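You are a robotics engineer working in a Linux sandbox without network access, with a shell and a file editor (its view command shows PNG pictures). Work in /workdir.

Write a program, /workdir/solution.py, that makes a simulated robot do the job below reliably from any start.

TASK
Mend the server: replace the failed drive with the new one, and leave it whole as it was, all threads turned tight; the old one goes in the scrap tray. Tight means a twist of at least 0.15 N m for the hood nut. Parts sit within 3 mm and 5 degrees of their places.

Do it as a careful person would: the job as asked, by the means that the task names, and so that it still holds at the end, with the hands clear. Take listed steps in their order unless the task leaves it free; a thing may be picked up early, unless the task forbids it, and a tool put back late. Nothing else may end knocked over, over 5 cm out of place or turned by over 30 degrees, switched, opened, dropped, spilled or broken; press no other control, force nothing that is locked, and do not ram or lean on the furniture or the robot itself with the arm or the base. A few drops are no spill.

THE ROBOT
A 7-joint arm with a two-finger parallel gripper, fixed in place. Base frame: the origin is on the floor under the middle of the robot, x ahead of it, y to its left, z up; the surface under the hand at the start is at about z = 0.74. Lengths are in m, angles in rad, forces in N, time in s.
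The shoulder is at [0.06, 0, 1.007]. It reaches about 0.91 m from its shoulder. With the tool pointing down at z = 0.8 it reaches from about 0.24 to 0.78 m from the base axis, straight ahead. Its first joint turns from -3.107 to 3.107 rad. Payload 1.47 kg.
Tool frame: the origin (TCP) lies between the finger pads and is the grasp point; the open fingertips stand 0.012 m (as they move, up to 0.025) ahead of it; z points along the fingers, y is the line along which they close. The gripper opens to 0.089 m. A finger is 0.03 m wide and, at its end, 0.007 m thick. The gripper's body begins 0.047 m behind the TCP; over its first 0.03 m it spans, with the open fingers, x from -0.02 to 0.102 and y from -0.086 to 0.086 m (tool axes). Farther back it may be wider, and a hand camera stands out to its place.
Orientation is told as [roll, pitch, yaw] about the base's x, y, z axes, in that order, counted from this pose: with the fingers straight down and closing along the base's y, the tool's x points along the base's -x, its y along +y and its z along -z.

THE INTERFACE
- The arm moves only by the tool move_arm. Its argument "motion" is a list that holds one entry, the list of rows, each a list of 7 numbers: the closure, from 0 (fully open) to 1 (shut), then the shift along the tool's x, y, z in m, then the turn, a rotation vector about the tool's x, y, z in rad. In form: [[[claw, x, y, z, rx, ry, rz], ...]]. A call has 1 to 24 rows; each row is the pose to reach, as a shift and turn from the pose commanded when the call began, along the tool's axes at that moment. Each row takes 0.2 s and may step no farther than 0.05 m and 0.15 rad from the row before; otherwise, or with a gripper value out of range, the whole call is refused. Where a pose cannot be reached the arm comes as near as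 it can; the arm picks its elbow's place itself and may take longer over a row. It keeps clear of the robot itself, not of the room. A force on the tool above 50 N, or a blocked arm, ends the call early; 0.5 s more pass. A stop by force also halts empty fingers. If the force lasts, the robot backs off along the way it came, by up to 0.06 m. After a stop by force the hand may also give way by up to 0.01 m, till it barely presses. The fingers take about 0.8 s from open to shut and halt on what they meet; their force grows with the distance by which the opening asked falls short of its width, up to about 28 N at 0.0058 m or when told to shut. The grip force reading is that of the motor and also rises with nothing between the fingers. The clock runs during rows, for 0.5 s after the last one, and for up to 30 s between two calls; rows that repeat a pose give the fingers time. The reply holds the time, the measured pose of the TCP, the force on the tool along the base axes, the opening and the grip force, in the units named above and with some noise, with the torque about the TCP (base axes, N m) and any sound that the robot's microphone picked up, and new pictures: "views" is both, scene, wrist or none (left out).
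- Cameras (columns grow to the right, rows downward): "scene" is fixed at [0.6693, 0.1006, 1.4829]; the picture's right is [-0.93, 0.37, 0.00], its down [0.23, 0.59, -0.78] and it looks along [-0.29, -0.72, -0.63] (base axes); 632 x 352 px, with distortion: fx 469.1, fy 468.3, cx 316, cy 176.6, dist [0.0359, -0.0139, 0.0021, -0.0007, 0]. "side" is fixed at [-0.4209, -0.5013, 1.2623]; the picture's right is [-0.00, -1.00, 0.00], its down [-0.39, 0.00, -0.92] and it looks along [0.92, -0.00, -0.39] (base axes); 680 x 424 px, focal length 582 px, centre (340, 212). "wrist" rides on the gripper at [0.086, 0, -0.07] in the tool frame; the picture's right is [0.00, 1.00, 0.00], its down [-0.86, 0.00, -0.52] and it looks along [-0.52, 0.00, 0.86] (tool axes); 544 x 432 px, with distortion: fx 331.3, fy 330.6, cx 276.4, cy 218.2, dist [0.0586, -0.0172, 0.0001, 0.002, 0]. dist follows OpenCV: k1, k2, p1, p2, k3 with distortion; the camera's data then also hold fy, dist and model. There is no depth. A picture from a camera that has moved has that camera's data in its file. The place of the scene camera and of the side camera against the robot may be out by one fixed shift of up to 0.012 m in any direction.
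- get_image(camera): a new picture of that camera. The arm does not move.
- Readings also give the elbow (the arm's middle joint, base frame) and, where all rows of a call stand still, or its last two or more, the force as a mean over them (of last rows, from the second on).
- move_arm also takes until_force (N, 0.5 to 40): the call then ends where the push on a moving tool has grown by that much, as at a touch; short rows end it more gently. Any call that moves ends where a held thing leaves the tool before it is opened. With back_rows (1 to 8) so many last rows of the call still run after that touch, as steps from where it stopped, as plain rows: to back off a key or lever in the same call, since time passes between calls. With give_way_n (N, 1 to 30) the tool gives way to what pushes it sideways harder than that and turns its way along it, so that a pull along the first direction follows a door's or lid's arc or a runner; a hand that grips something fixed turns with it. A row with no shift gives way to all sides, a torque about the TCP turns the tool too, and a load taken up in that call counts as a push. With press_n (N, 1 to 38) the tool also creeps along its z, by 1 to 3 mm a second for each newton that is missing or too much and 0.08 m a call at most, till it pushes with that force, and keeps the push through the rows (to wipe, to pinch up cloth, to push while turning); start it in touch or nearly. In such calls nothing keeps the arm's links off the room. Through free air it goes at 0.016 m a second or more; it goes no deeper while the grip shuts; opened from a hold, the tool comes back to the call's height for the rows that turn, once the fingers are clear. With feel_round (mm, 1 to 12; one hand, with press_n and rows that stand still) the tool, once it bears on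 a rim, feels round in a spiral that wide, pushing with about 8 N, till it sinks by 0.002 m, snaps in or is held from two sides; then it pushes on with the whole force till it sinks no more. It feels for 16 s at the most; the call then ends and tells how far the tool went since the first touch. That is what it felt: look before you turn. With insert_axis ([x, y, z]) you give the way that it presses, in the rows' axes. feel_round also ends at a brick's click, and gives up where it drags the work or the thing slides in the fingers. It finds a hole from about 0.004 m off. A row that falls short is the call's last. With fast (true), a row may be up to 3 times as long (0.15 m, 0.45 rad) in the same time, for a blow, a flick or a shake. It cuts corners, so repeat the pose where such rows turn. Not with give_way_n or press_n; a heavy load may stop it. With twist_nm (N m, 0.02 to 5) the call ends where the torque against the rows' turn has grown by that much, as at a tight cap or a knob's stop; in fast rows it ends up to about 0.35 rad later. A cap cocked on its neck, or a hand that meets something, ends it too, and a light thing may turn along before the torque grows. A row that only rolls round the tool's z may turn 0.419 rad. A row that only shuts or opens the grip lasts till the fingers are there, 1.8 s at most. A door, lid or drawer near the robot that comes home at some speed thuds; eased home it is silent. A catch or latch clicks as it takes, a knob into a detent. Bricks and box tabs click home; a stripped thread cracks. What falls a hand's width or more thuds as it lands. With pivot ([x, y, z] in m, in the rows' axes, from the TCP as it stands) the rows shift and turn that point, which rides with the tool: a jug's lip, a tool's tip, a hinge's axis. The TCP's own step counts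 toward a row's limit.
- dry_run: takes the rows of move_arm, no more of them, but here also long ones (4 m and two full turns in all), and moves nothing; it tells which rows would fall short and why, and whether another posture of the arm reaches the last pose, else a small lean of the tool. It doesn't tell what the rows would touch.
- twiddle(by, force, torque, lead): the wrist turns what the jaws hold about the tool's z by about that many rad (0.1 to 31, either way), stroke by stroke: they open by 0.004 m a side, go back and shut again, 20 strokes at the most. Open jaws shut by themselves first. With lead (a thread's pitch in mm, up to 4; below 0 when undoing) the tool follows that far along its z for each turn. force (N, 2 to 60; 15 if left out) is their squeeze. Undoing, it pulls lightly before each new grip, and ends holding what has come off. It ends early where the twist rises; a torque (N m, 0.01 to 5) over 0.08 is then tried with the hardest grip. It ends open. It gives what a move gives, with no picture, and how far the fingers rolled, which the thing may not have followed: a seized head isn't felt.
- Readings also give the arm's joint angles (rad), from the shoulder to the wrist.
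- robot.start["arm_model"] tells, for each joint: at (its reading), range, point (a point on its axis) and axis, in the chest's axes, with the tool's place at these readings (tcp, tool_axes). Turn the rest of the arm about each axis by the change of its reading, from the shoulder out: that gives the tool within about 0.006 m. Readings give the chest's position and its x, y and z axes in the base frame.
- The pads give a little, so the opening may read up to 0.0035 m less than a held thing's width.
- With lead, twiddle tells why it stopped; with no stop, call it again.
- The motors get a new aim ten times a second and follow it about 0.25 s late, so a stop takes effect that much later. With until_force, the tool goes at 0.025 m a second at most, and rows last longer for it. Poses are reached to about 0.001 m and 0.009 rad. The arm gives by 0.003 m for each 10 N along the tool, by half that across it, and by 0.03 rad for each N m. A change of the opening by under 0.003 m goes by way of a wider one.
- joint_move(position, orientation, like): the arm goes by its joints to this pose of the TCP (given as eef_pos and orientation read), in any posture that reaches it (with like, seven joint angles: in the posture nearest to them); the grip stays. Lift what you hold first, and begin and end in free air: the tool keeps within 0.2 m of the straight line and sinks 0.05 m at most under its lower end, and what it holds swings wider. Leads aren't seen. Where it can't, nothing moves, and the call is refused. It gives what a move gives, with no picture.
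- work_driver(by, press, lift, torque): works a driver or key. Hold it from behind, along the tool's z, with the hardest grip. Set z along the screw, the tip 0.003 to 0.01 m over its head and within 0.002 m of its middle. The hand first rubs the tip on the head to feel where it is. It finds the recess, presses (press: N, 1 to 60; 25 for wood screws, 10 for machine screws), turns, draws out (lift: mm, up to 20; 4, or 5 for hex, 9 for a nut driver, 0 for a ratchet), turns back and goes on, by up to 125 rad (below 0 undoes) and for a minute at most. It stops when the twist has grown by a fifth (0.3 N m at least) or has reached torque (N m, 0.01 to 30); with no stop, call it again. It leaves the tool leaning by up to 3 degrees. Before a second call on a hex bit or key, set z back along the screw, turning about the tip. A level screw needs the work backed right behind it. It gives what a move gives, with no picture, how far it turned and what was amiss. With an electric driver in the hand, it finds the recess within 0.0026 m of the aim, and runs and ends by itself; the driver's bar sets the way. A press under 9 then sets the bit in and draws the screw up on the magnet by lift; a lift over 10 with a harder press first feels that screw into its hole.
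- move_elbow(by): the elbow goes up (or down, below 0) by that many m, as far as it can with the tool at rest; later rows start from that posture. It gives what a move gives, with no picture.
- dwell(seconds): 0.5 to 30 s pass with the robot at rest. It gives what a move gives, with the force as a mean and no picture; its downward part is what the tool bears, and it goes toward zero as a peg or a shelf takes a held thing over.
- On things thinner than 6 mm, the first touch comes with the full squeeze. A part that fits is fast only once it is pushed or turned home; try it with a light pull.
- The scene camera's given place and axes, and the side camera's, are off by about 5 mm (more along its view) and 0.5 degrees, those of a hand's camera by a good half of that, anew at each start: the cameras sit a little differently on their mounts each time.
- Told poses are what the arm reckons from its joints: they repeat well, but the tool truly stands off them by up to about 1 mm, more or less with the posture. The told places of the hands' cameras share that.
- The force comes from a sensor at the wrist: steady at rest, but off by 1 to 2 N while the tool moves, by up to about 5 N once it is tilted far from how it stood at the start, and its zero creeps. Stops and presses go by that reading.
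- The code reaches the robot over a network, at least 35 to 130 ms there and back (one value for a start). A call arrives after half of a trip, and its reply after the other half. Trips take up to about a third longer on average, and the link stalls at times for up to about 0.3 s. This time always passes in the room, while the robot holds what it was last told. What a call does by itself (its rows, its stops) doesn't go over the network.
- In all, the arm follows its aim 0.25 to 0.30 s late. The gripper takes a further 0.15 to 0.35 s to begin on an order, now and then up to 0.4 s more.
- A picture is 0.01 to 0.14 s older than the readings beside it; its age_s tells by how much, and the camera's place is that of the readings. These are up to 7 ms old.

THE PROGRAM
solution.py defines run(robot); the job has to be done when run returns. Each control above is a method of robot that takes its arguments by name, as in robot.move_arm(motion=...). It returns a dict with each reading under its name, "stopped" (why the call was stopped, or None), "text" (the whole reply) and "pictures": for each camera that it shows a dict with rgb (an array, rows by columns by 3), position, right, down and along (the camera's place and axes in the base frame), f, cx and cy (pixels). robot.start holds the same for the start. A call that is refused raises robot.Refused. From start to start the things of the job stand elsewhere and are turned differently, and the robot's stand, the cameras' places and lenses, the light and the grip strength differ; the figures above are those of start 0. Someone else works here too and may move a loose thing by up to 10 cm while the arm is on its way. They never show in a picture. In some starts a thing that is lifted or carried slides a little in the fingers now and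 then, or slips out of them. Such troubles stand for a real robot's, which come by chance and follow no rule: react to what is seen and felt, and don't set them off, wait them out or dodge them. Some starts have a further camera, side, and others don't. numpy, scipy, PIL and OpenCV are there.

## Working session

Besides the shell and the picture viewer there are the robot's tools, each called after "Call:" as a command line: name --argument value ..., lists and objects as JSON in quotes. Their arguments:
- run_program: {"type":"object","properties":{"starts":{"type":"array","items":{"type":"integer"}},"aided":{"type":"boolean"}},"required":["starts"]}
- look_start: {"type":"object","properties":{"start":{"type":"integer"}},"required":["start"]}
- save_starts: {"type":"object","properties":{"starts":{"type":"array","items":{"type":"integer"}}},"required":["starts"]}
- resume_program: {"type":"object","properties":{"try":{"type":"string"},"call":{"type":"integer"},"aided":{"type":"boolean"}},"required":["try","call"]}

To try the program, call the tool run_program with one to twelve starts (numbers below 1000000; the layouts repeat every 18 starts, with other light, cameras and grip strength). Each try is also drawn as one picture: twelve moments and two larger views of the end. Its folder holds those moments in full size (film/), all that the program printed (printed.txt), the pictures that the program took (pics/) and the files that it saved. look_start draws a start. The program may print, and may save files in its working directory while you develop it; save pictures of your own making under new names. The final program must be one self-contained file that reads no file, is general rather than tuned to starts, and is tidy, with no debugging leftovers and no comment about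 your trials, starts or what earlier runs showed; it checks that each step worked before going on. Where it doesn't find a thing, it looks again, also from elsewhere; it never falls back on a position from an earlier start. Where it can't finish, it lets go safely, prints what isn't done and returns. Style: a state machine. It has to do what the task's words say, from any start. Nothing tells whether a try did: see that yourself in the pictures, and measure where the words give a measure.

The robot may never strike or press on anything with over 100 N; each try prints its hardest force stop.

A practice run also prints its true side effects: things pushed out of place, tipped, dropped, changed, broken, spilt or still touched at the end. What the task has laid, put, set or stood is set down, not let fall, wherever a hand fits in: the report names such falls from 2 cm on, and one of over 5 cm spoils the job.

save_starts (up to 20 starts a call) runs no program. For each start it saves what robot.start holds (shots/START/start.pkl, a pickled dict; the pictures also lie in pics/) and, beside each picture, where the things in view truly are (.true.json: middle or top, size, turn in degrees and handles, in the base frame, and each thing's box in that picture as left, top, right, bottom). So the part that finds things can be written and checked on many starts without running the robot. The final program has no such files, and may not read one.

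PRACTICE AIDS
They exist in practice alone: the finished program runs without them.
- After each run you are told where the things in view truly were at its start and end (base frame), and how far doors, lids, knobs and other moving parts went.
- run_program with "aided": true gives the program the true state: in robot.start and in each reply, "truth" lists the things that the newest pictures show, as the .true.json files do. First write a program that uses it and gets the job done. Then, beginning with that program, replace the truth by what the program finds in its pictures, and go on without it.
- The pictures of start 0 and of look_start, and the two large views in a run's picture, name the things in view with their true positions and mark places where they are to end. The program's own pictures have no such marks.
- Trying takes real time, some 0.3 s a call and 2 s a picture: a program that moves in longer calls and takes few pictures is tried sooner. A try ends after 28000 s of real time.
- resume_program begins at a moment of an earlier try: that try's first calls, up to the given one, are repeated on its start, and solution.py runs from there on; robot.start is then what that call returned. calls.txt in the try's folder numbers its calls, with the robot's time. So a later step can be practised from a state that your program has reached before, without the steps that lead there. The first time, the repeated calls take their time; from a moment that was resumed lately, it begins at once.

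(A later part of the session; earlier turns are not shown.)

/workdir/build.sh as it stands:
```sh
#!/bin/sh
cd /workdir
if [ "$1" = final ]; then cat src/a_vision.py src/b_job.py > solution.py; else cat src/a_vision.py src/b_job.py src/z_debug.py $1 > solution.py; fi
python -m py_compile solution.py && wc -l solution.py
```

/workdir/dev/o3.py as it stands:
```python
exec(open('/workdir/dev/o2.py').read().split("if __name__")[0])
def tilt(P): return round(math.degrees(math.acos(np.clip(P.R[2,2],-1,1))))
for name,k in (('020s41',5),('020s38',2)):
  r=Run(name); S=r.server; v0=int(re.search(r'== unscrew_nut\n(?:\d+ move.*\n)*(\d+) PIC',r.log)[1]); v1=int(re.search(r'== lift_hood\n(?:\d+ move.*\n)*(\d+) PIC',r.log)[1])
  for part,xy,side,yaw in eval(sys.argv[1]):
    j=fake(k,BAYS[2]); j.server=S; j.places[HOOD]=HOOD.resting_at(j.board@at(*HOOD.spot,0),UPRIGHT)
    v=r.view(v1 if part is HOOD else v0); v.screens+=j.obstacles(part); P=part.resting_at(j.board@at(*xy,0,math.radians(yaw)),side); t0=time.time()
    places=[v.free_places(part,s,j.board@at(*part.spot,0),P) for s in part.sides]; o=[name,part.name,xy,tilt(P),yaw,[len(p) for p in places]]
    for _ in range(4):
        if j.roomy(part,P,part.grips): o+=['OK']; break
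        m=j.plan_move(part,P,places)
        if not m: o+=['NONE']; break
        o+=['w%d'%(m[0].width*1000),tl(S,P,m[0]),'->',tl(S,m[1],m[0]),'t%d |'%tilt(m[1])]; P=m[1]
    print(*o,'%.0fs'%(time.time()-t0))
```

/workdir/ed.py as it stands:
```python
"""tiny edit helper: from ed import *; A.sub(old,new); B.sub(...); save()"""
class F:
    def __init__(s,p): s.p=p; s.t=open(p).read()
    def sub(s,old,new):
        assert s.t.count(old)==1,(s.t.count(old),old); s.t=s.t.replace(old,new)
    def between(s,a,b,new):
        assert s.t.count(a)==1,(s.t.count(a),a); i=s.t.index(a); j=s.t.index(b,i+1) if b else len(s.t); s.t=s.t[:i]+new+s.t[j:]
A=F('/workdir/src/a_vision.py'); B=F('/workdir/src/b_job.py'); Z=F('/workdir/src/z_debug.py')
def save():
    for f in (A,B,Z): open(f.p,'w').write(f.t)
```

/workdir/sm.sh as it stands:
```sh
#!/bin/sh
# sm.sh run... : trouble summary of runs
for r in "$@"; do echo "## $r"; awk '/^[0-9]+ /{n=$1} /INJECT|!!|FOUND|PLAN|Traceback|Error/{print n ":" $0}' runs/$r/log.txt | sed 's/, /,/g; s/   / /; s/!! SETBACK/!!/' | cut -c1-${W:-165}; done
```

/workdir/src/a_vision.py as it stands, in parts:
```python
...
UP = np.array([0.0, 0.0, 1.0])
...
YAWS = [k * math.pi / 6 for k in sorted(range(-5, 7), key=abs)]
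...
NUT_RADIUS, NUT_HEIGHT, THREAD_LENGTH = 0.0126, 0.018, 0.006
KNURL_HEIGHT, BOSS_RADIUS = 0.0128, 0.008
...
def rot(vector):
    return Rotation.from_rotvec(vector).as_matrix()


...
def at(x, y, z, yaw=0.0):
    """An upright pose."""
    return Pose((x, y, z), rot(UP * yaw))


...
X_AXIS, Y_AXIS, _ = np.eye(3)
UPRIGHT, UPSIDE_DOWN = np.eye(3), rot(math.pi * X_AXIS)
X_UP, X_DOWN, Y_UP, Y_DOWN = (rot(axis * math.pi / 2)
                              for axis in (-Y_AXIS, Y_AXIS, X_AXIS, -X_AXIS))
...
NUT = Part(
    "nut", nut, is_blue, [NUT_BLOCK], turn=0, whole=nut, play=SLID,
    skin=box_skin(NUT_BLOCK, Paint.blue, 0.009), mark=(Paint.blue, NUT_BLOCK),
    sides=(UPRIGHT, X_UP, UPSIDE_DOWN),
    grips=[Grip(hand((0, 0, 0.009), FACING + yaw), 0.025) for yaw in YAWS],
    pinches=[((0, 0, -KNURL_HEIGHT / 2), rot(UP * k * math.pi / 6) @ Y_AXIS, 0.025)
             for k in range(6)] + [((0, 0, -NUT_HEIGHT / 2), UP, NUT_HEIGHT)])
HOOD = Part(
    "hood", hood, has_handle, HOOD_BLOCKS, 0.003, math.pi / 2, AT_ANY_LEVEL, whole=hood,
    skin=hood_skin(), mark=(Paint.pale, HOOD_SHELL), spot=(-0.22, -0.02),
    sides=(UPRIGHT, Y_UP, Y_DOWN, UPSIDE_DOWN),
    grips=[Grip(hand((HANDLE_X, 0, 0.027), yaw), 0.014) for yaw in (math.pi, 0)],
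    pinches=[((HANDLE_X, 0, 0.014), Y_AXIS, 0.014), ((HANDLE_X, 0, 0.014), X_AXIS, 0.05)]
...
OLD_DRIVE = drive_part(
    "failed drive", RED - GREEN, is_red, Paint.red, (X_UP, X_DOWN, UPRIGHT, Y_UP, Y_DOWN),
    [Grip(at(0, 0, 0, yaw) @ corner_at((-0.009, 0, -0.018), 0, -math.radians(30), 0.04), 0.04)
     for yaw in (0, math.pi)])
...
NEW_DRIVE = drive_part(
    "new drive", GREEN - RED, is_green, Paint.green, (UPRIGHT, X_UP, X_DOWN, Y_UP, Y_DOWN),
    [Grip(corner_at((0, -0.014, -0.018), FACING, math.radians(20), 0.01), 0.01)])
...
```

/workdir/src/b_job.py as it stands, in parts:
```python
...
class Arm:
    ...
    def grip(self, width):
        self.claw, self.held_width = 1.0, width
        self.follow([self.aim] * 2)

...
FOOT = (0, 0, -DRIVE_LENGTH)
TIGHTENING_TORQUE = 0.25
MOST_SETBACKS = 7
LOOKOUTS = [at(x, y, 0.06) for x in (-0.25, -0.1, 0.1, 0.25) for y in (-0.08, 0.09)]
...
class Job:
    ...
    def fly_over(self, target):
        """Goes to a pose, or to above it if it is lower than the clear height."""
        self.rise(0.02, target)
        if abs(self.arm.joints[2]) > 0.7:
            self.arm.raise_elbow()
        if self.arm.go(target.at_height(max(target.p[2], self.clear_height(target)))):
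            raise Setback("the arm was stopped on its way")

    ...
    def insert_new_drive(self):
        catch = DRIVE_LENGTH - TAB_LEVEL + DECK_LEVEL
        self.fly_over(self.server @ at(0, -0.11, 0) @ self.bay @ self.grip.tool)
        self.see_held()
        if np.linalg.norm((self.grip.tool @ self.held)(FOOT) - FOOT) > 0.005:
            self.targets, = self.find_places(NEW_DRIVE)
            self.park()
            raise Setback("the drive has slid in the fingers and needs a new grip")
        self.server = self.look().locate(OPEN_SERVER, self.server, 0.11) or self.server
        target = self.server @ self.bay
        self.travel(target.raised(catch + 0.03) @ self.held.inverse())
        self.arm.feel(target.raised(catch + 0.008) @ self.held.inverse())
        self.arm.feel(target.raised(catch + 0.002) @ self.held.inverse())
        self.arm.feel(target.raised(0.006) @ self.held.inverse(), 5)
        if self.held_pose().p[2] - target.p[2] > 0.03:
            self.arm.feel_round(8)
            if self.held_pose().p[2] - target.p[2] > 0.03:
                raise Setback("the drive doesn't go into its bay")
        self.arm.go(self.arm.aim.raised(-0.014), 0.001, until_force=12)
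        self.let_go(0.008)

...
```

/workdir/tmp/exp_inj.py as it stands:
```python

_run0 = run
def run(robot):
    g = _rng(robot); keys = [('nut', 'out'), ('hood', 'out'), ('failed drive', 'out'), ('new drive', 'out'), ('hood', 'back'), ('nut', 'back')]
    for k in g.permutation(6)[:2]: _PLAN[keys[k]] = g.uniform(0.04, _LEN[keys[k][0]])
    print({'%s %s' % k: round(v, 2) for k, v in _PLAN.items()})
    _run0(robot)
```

```bash
cd /workdir; sed -i '1s/split("if __name__")/split("\\nif __name__")/' dev/o3.py; cat > tmp/cases.txt <<'E'
[(NEW_DRIVE,(0.13,-0.12),X_UP,0),(NEW_DRIVE,(0.0,-0.11),X_DOWN,170),(NEW_DRIVE,(0.12,-0.1),X_DOWN,60),(NEW_DRIVE,(0.12,-0.1),Y_UP,80),(NEW_DRIVE,(0.06,-0.107),UPRIGHT,0),(OLD_DRIVE,(0.0,-0.11),X_UP,10),(OLD_DRIVE,(0.12,-0.12),X_UP,90),(OLD_DRIVE,(0.12,-0.12),X_UP,-90),(OLD_DRIVE,(0.12,-0.1),Y_UP,80),(NUT,(0.15,-0.1),X_UP,20),(NUT,(0.15,-0.1),UPSIDE_DOWN,20),(NUT,(0.0,-0.07),X_UP,20),(NUT,(0.0,-0.07),UPRIGHT,20),(HOOD,(-0.22,0),UPSIDE_DOWN,10),(HOOD,(-0.22,0),Y_UP,10)]
E
time python dev/o3.py "$(cat tmp/cases.txt)"
```

```text
020s41 new drive (0.13, -0.12) 90 0 [36, 26, 26, 36, 36] w76 (0,29) -> (-90,-59) t0 | OK 1s
020s41 new drive (0.0, -0.11) 90 170 [36, 26, 26, 36, 36] NONE 2s
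020s41 new drive (0.12, -0.1) 90 60 [36, 26, 26, 36, 36] w76 (-120,-45) -> (0,-45) t90 | w76 (0,29) -> (-120,-60) t0 | OK 4s
020s41 new drive (0.12, -0.1) 90 80 [36, 26, 26, 36, 36] w17 (-10,-44) -> (150,44) t0 | OK 1s
020s41 new drive (0.06, -0.107) 0 0 [36, 26, 26, 36, 36] OK 0s
020s41 failed drive (0.0, -0.11) 90 10 [26, 26, 36, 36, 36] OK 0s
020s41 failed drive (0.12, -0.12) 90 90 [27, 27, 36, 36, 36] OK 0s
020s41 failed drive (0.12, -0.12) 90 -90 [27, 27, 36, 36, 36] w76 (-90,0) -> (180,0) t90 | OK 4s
020s41 failed drive (0.12, -0.1) 90 80 [26, 26, 36, 36, 36] w17 (-10,-44) -> (150,44) t0 | OK 5s
020s41 nut (0.15, -0.1) 90 20 [36, 36, 36] w25 (-160,14) -> (-150,14) t90 | w25 (-150,-55) -> (120,34) t0 | OK 5s
020s41 nut (0.15, -0.1) 180 20 [36, 36, 36] w25 (-160,29) -> (-150,-60) t90 | w25 (-150,29) -> (-90,-60) t0 | OK 8s
020s41 nut (0.0, -0.07) 90 20 [36, 36, 36] NONE 1s
020s41 nut (0.0, -0.07) 0 20 [36, 36, 36] NONE 2s
020s41 hood (-0.22, 0) 180 10 [36, 36, 36, 36] w2 (-80,-45) -> (0,44) t90 | w50 (0,-29) -> (29,60) t0 | OK 4s
020s41 hood (-0.22, 0) 90 10 [36, 36, 36, 36] w50 (-80,-29) -> (29,59) t0 | OK 1s
020s38 new drive (0.13, -0.12) 90 0 [36, 24, 24, 36, 36] w76 (0,29) -> (-90,-59) t0 | OK 1s
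020s38 new drive (0.0, -0.11) 90 170 [36, 24, 24, 36, 36] NONE 2s
020s38 new drive (0.12, -0.1) 90 60 [36, 24, 24, 36, 36] w40 (-120,29) -> (-90,-59) t0 | OK 1s
020s38 new drive (0.12, -0.1) 90 80 [36, 24, 24, 36, 36] w17 (-10,-54) -> (-119,34) t0 | OK 2s
020s38 new drive (0.06, -0.107) 0 0 [36, 24, 24, 36, 36] OK 0s
020s38 failed drive (0.0, -0.11) 90 10 [24, 24, 36, 36, 36] OK 1s
020s38 failed drive (0.12, -0.12) 90 90 [24, 24, 36, 36, 36] OK 1s
020s38 failed drive (0.12, -0.12) 90 -90 [25, 25, 36, 36, 36] w76 (-90,0) -> (180,0) t90 | OK 6s
020s38 failed drive (0.12, -0.1) 90 80 [24, 24, 36, 36, 36] w17 (-10,-44) -> (-180,44) t0 | OK 7s
020s38 nut (0.15, -0.1) 90 20 [36, 36, 36] w25 (-160,14) -> (-150,14) t90 | w25 (-150,-61) -> (-180,27) t0 | OK 7s
020s38 nut (0.15, -0.1) 180 20 [36, 36, 36] w25 (-160,29) -> (-59,-59) t90 | w25 (120,0) -> (-150,0) t90 | w25 (-150,-61) -> (-180,27) t0 | OK 17s
020s38 nut (0.0, -0.07) 90 20 [36, 36, 36] NONE 2s
020s38 nut (0.0, -0.07) 0 20 [36, 36, 36] NONE 2s
020s38 hood (-0.22, 0) 180 10 [36, 36, 36, 36] w2 (-80,-44) -> (-30,44) t90 | w50 (149,29) -> (180,-59) t0 | OK 9s
020s38 hood (-0.22, 0) 90 10 [36, 36, 36, 36] w50 (-80,-29) -> (-30,59) t0 | OK 1s
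real	1m39.122s
user	1m38.528s
sys	0m0.066s
```

```bash
cd /workdir; python - <<'E'
from ed import *
A.sub('''    pinches=[((0, 0, -KNURL_HEIGHT / 2), rot(UP * k * math.pi / 6) @ Y_AXIS, 0.025)
             for k in range(6)] + [((0, 0, -NUT_HEIGHT / 2), UP, NUT_HEIGHT)])
''','''    pinches=[(rot(UP * yaw) @ (x, 0, -KNURL_HEIGHT / 2), rot(UP * yaw) @ Y_AXIS, 0.025)
             for x in (0, -0.008, 0.008) for yaw in YAWS[:6]]
    + [((0, 0, -NUT_HEIGHT / 2), UP, NUT_HEIGHT)])
''')
B.sub("self.fly_over(self.server @ at(0, -0.11, 0) @ self.bay @ self.grip.tool)","self.fly_over(self.server @ at(BESIDE_THE_SERVER, 0, 0) @ self.grip.tool)")
B.sub('''TIGHTENING_TORQUE = 0.25
''','''BESIDE_THE_SERVER = 0.12  # where a held drive shows against the board
TIGHTENING_TORQUE = 0.25
''')
save()
E
python dev/o3.py "[(NUT,(0.0,-0.07),X_UP,20),(NUT,(0.0,-0.066),UPRIGHT,20),(NUT,(0.12,0.03),UPRIGHT,20),(NUT,(0.12,0.03),X_UP,20),(NUT,(0.215,-0.1),UPRIGHT,20)]" | head -5; ./build.sh "tmp/inject.py tmp/exp_inj.py"
```

```text
020s41 nut (0.0, -0.07) 90 20 [36, 36, 36] NONE 2s
020s41 nut (0.0, -0.066) 0 20 [36, 36, 36] w25 (-100,-61) -> (-120,-61) t0 | OK 2s
020s41 nut (0.12, 0.03) 0 20 [36, 36, 36] NONE 3s
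020s41 nut (0.12, 0.03) 90 20 [36, 36, 36] NONE 2s
020s41 nut (0.215, -0.1) 0 20 [36, 36, 36] w25 (170,-14) -> (-120,-14) t0 | OK 3s
1717 solution.py
```

Call:
run_program --starts '[44,45,46,47,48,49]' --aided true

```text
start 44: the program ran to its end; ended at 669 s after 313 calls; force stops 0; side effects: server nut on the floor; failed drive was dropped, not set down; picture: runs/021_start44/film.png
truly, at the start (base frame, m): server hood middle [0.441, -0.441, 0.879], turned -135.0 degrees; drive middle [0.349, -0.59, 0.81], turned -135.0 degrees; hood nut middle [0.399, -0.484, 0.899], turned -135.0 degrees; scrap tray top [0.318, -0.679, 0.752], turned 136.0 degrees; server middle [0.441, -0.441, 0.825], turned -135.0 degrees
truly, at the end (base frame, m): server hood middle [0.441, -0.441, 0.879], turned -135.0 degrees; drive middle [0.443, -0.44, 0.822], turned -135.0 degrees; hood nut middle [0.11, -0.295, 0.009], turned 154.0 degrees; failed drive middle [0.317, -0.68, 0.76], turned 80.0 degrees; scrap tray top [0.316, -0.678, 0.752], turned 136.0 degrees; server middle [0.441, -0.441, 0.825], turned -135.0 degrees
{'nut back': 0.2, 'failed drive out': 0.45}
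Trying to lay it in the scrap tray: the part isn't in the fingers
Trying to set it on the stud: the part isn't in the fingers
Trying to fetch the nut: the nut isn't to be seen
Trying to fetch the nut: the nut isn't to be seen
Trying to fetch the nut: the nut isn't to be seen
Trying to fetch the nut: the nut isn't to be seen
Trying to fetch the nut: the nut isn't to be seen
Trying to fetch the nut: the nut isn't to be seen
Trying to fetch the nut: the nut isn't to be seen
Not done: fetch the nut; set it on the stud; turn it tight

start 45: the program ran to its end; ended at 725 s after 322 calls; force stops 0; side effects: failed drive on the floor; failed drive was dropped, not set down; picture: runs/021_start45/film.png
truly, at the start (base frame, m): server hood middle [0.477, -0.477, 0.879], turned -135.0 degrees; drive middle [0.385, -0.625, 0.81], turned -135.0 degrees; hood nut middle [0.434, -0.519, 0.899], turned -135.0 degrees; scrap tray top [0.222, -0.632, 0.752], turned -45.0 degrees; server middle [0.476, -0.477, 0.825], turned -135.0 degrees; brown work board middle [0.462, -0.463, 0.761], turned -135.0 degrees
truly, at the end (base frame, m): server hood middle [0.619, -0.307, 0.779], turned -135.0 degrees; drive middle [0.519, -0.434, 0.822], turned -135.0 degrees; drive middle [0.498, -0.455, 0.822], turned -135.0 degrees; drive middle [0.385, -0.625, 0.81], turned -135.0 degrees; drive middle [0.457, -0.496, 0.822], turned -135.0 degrees; hood nut middle [0.3, -0.511, 0.757], turned 48.0 degrees; scrap tray top [0.222, -0.632, 0.752], turned -45.0 degrees; server middle [0.477, -0.477, 0.825], turned -135.0 degrees
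{'nut out': 0.26, 'failed drive out': 0.49}
Trying to put the nut aside: the part isn't in the fingers
Trying to unscrew the hood nut: the nut lies awkwardly
Trying to unscrew the hood nut: the nut lies awkwardly
Trying to lay it in the scrap tray: the part isn't in the fingers
Trying to pull the failed drive: the failed drive isn't to be seen
Trying to pull the failed drive: the failed drive isn't to be seen
Trying to pull the failed drive: the failed drive isn't to be seen
Trying to pull the failed drive: the failed drive isn't to be seen
Trying to pull the failed drive: the failed drive isn't to be seen
Trying to pull the failed drive: the failed drive isn't to be seen
Trying to pull the failed drive: the failed drive isn't to be seen
Not done: pull the failed drive; lay it in the scrap tray; fetch the new drive; put it in the empty bay; press it home; fetch the hood; put the hood back on; fetch the nut; set it on the stud; turn it tight

start 46: the program ran to its end; ended at 786 s after 239 calls; force stops 0; side effects: none; picture: runs/021_start46/film.png
truly, at the start (base frame, m): server hood middle [0.477, -0.406, 0.879], turned -135.0 degrees; drive middle [0.385, -0.554, 0.81], turned -135.0 degrees; hood nut middle [0.434, -0.448, 0.899], turned -135.0 degrees; scrap tray top [0.222, -0.561, 0.752], turned -45.0 degrees; scrap tray middle [0.222, -0.561, 0.762], turned -45.0 degrees; server middle [0.477, -0.406, 0.825], turned -135.0 degrees; brown work board middle [0.462, -0.392, 0.761], turned -135.0 degrees
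truly, at the end (base frame, m): server hood middle [0.476, -0.407, 0.879], turned -135.0 degrees; drive middle [0.478, -0.405, 0.822], turned -135.0 degrees; hood nut middle [0.434, -0.448, 0.899], turned 156.0 degrees; failed drive middle [0.224, -0.564, 0.76], turned 143.0 degrees; scrap tray top [0.222, -0.562, 0.752], turned -45.0 degrees; server middle [0.476, -0.406, 0.825], turned -135.0 degrees; brown work board middle [0.462, -0.392, 0.761], turned -135.0 degrees; scrap tray middle [0.222, -0.562, 0.762], turned -45.0 degrees; leaflet middle [0.652, -0.716, 0.873], turned -136.0 degrees
{'failed drive out': 0.07, 'nut out': 0.04}
Trying to put the nut aside: the part isn't in the fingers
Trying to unscrew the hood nut: the nut lies awkwardly
Trying to pull the failed drive: the part isn't in the fingers
Job done.

start 47: the program ran to its end; ended at 1080 s after 415 calls; force stops 0; side effects: none; picture: runs/021_start47/film.png
truly, at the start (base frame, m): server hood middle [0.512, -0.441, 0.879], turned -135.0 degrees; drive middle [0.42, -0.59, 0.81], turned -135.0 degrees; hood nut middle [0.469, -0.484, 0.899], turned -135.0 degrees; scrap tray top [0.257, -0.597, 0.752], turned -45.0 degrees; scrap tray middle [0.257, -0.597, 0.762], turned -45.0 degrees
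truly, at the end (base frame, m): server hood middle [0.512, -0.441, 0.879], turned -135.0 degrees; drive middle [0.513, -0.44, 0.822], turned -135.0 degrees; hood nut middle [0.337, -0.486, 0.761], turned -104.0 degrees; failed drive middle [0.257, -0.599, 0.76], turned 126.0 degrees; scrap tray top [0.257, -0.597, 0.752], turned -45.0 degrees; server middle [0.512, -0.441, 0.825], turned -135.0 degrees; brown work board middle [0.498, -0.427, 0.761], turned -135.0 degrees; scrap tray middle [0.257, -0.597, 0.762], turned -45.0 degrees
{'hood back': 0.11, 'nut back': 0.22}
Trying to put the nut aside: the part isn't in the fingers
Trying to fetch the hood: the part isn't in the fingers
Trying to fetch the hood: the part isn't in the fingers
Trying to set it on the stud: the part isn't in the fingers
Trying to fetch the nut: the nut lies awkwardly
Trying to set that part down better: the part isn't in the fingers
Trying to fetch the nut: the nut lies awkwardly
Trying to fetch the nut: the nut lies awkwardly
Trying to fetch the nut: the nut lies awkwardly
Trying to lift a part that lies awkwardly: the part isn't in the fingers
Trying to fetch the nut: the nut lies awkwardly
Trying to fetch the nut: the nut lies awkwardly
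Trying to fetch the nut: the nut lies awkwardly
Not done: fetch the nut; set it on the stud; turn it tight

start 48: the program ran to its end; ended at 822 s after 321 calls; force stops 0; side effects: none; picture: runs/021_start48/film.png
truly, at the start (base frame, m): server hood middle [0.406, -0.477, 0.879], turned -135.0 degrees; drive middle [0.314, -0.625, 0.81], turned -135.0 degrees; hood nut middle [0.363, -0.519, 0.899], turned -135.0 degrees; scrap tray top [0.151, -0.632, 0.752], turned -45.0 degrees
truly, at the end (base frame, m): server hood middle [0.406, -0.477, 0.879], turned -135.0 degrees; drive middle [0.407, -0.475, 0.822], turned -135.0 degrees; hood nut middle [0.229, -0.511, 0.757], turned 108.0 degrees; failed drive middle [0.152, -0.635, 0.76], turned 127.0 degrees; scrap tray top [0.151, -0.632, 0.752], turned -45.0 degrees; server middle [0.406, -0.477, 0.825], turned -135.0 degrees; brown work board middle [0.392, -0.463, 0.761], turned -135.0 degrees; scrap tray middle [0.151, -0.632, 0.762], turned -45.0 degrees
{'hood out': 0.36, 'nut back': 0.18}
Trying to put the hood aside: the part isn't in the fingers
Trying to fetch the nut: the part isn't in the fingers
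Trying to fetch the nut: the nut isn't where it should be
Trying to fetch the nut: the nut lies awkwardly
Trying to fetch the nut: the nut lies awkwardly
Trying to fetch the nut: the nut lies awkwardly
Trying to fetch the nut: the nut isn't where it should be
Trying to fetch the nut: the nut lies awkwardly
Not done: fetch the nut; set it on the stud; turn it tight

start 49: the program ran to its end; ended at 763 s after 234 calls; force stops 0; side effects: none; picture: runs/021_start49/film.png
truly, at the start (base frame, m): server hood middle [0.477, -0.406, 0.879], turned -135.0 degrees; drive middle [0.385, -0.554, 0.81], turned -135.0 degrees; hood nut middle [0.434, -0.448, 0.899], turned -135.0 degrees; scrap tray top [0.222, -0.561, 0.752], turned -45.0 degrees; server middle [0.477, -0.406, 0.825], turned -135.0 degrees; brown work board middle [0.462, -0.392, 0.761], turned -135.0 degrees; scrap tray middle [0.222, -0.561, 0.762], turned -45.0 degrees
truly, at the end (base frame, m): server hood middle [0.477, -0.406, 0.879], turned -135.0 degrees; drive middle [0.478, -0.404, 0.822], turned -135.0 degrees; hood nut middle [0.434, -0.448, 0.899], turned 114.0 degrees; failed drive middle [0.224, -0.563, 0.76], turned 148.0 degrees; scrap tray top [0.222, -0.562, 0.752], turned -45.0 degrees; server middle [0.477, -0.406, 0.825], turned -135.0 degrees; brown work board middle [0.462, -0.392, 0.761], turned -135.0 degrees; scrap tray middle [0.222, -0.562, 0.762], turned -45.0 degrees; leaflet middle [0.754, -0.571, 0.873], turned -131.0 degrees
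{'hood out': 0.43, 'nut out': 0.27}
Trying to put the nut aside: the part isn't in the fingers
Trying to put the hood aside: the part isn't in the fingers
Trying to fetch the new drive: the part isn't in the fingers
Trying to fetch the new drive: the part isn't in the fingers
Job done.
```

```bash
cd /workdir; ./sm.sh 021_start4[45] 2>/dev/null | grep -v "NONE\|to be seen" ; ./sm.sh 021_start46 021_start47 021_start48 | sed 's/fetch_nut the nut lies awkwardly/awk/' | grep -v ':!! awk'
```

```text
## 021_start4[45]
83: INJECT ('failed drive','out') 0.445 [256.9,23.3,161.7,-0.1,77.7,-88.6]
85:!! scrap_old_drive the part isn't in the fingers
97: FOUND failed drive 0.81 tilt 79 yaw -87 [252,48,-118] ('err',[0,0,0],'true tilt',78)
189: INJECT ('nut','back') 0.2 [139.1,-86.6,63.6,0.1,0.1,-55.7]
191:!! start_nut the part isn't in the fingers
38: INJECT ('nut','out') 0.26 [150.0,-100.0,-49.1,0.0,0.0,-60.0]
40:!! park_nut the part isn't in the fingers
52: FOUND nut 0.92 tilt 180 yaw -59 [122,-77,-131] ('err',[0,1,2],'true tilt',180)
54:!! unscrew_nut the nut lies awkwardly
56: PLAN [36,36,36] ('w',0.025,'pick','yaw -59 tilt -45','place','yaw -90 tilt -45',[150.0,-100.0,-142.0],180,'mid') 17s
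87: FOUND nut 0.92 tilt 180 yaw 179 [149,-100,-131] ('err',[1,1,2],'true tilt',180)
89:!! unscrew_nut the nut lies awkwardly
91: PLAN [36,36,36] ('w',0.025,'pick','yaw 179 tilt 30','place','yaw -150 tilt -60',[158.0,-96.0,-129.0],90,'mid') 17s
123: FOUND nut 0.89 tilt 0 yaw -90 [135,-112,-130] ('err',[0,0,3],'true tilt',0)
185: INJECT ('failed drive','out') 0.494 [289.6,-128.0,161.0,0.0,78.1,-89.9]
187:!! scrap_old_drive the part isn't in the fingers
## 021_start46
34: INJECT ('nut','out') 0.041 [70.6,-11.8,58.0,-0.9,-0.2,124.6]
36:!! park_nut the part isn't in the fingers
47: FOUND nut 0.86 tilt 90 yaw -51 [61,-19,12] ('err',[1,0,0],'true tilt',90)
49:!! unscrew_nut the nut lies awkwardly
51: PLAN [36,36,36] ('w',0.025,'pick','yaw -51 tilt 29','place','yaw -150 tilt -59',[150.0,-100.0,-124.0],0,'goal') 3s
81: FOUND nut 0.92 tilt 0 yaw 0 [149,-98,-134] ('err',[2,0,0],'true tilt',0)
115: INJECT ('failed drive','out') 0.067 [-2.0,-0.4,63.3,-0.0,-0.0,-0.1]
117:!! pull_old_drive the part isn't in the fingers
130: FOUND failed drive 0.72 tilt 0 yaw 0 [-2,0,-69] ('err',[1,1,0],'true tilt',0)
## 021_start47
39:!! park_nut the part isn't in the fingers
51: FOUND nut 0.84 tilt 0 yaw -89 [151,-100,-131] ('err',[-1,0,2],'true tilt',0)
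142: INJECT ('hood','back') 0.108 [-220.7,-19.0,7.6,-0.1,0.0,-0.0]
144:!! fetch_hood the part isn't in the fingers
156: FOUND hood 1.00 tilt 0 yaw 0 [-223,-19,-110] ('err',[0,0,2],'true tilt',0)
168:!! fetch_hood the part isn't in the fingers
180: FOUND hood 1.00 tilt 0 yaw 0 [-225,-19,-109] ('err',[0,0,2],'true tilt',0)
216: INJECT ('nut','back') 0.22 [120.6,-67.7,68.2,0.2,-0.2,-49.8]
218:!! start_nut the part isn't in the fingers
229: FOUND nut 0.97 tilt 180 yaw -90 [127,-14,-132] ('err',[-1,0,1],'true tilt',180)
231: PLAN [36,36,36] ('w',0.025,'pick','yaw 179 tilt 14','place','yaw 179 tilt 14',[150.0,-100.0,-142.0],180,'mid') 7s
245:!! set_part_right the part isn't in the fingers
256: FOUND nut 0.95 tilt 180 yaw 0 [154,-101,-132] ('err',[0,0,1],'true tilt',180)
258: PLAN [36,36,36] ('w',0.025,'pick','yaw 0 tilt 0','place','yaw -90 tilt 0',[150.0,-100.0,-142.0],180,'mid') 20s
288: FOUND nut 0.93 tilt 180 yaw -119 [150,-100,-132] ('err',[0,1,2],'true tilt',180)
290: PLAN [36,36,36] ('w',0.025,'pick','yaw -89 tilt 0','place','yaw -150 tilt 0',[150.0,-100.0,-142.0],180,'mid') 16s
320: FOUND nut 0.95 tilt 180 yaw -119 [149,-100,-132] ('err',[0,0,1],'true tilt',180)
322: PLAN [36,36,36] ('w',0.025,'pick','yaw -149 tilt 0','place','yaw 150 tilt 0',[150.0,-100.0,-142.0],180,'mid') 12s
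332:!! lift_awkward_part the part isn't in the fingers
343: FOUND nut 0.95 tilt 180 yaw -119 [148,-101,-132] ('err',[0,0,1],'true tilt',180)
345: PLAN [36,36,36] ('w',0.025,'pick','yaw -149 tilt 14','place','yaw 150 tilt 14',[150.0,-100.0,-142.0],180,'mid') 16s
375: FOUND nut 0.94 tilt 180 yaw 60 [150,-100,-131] ('err',[0,1,2],'true tilt',180)
377: PLAN [36,36,36] ('w',0.025,'pick','yaw -119 tilt -54','place','yaw 120 tilt 34',[145.0,-92.0,-129.0],90,'mid') 19s
414: FOUND nut 0.81 tilt 90 yaw 120 [155,-93,-131] ('err',[-1,0,-1],'true tilt',90)
## 021_start48
62: INJECT ('hood','out') 0.361 [-220.0,-19.9,30.0,0.0,-0.0,-0.1]
64:!! park_hood the part isn't in the fingers
76: FOUND hood 0.99 tilt 0 yaw 0 [-220,-17,-109] ('err',[0,0,1],'true tilt',0)
171: INJECT ('nut','back') 0.18 [150.0,-99.9,58.8,-0.1,0.0,-62.0]
173:!! fetch_nut the part isn't in the fingers
185: FOUND nut 0.93 tilt 0 yaw -29 [181,-146,-134] ('err',[0,1,-2],'true tilt',180)
194:!! fetch_nut the nut isn't where it should be
204: FOUND nut 0.91 tilt 180 yaw -119 [180,-146,-131] ('err',[0,1,1],'true tilt',180)
206: PLAN [36,36,36] ('w',0.025,'pick','yaw -119 tilt 14','place','yaw 180 tilt 14',[150.0,-100.0,-142.0],180,'mid') 20s
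236: FOUND nut 0.95 tilt 180 yaw -59 [150,-100,-131] ('err',[0,1,1],'true tilt',180)
238: PLAN [36,36,36] ('w',0.025,'pick','yaw -89 tilt 0','place','yaw 150 tilt 0',[150.0,-100.0,-142.0],180,'mid') 20s
268: FOUND nut 0.94 tilt 180 yaw -119 [149,-100,-130] ('err',[1,1,2],'true tilt',180)
270: PLAN [36,36,36] ('w',0.025,'pick','yaw -89 tilt 0','place','yaw -150 tilt 0',[150.0,-100.0,-142.0],180,'mid') 17s
301: FOUND nut 0.88 tilt 0 yaw 119 [149,-100,-133] ('err',[1,1,-1],'true tilt',180)
310:!! fetch_nut the nut isn't where it should be
320: FOUND nut 0.94 tilt 180 yaw -90 [149,-100,-130] ('err',[1,1,2],'true tilt',180)
```

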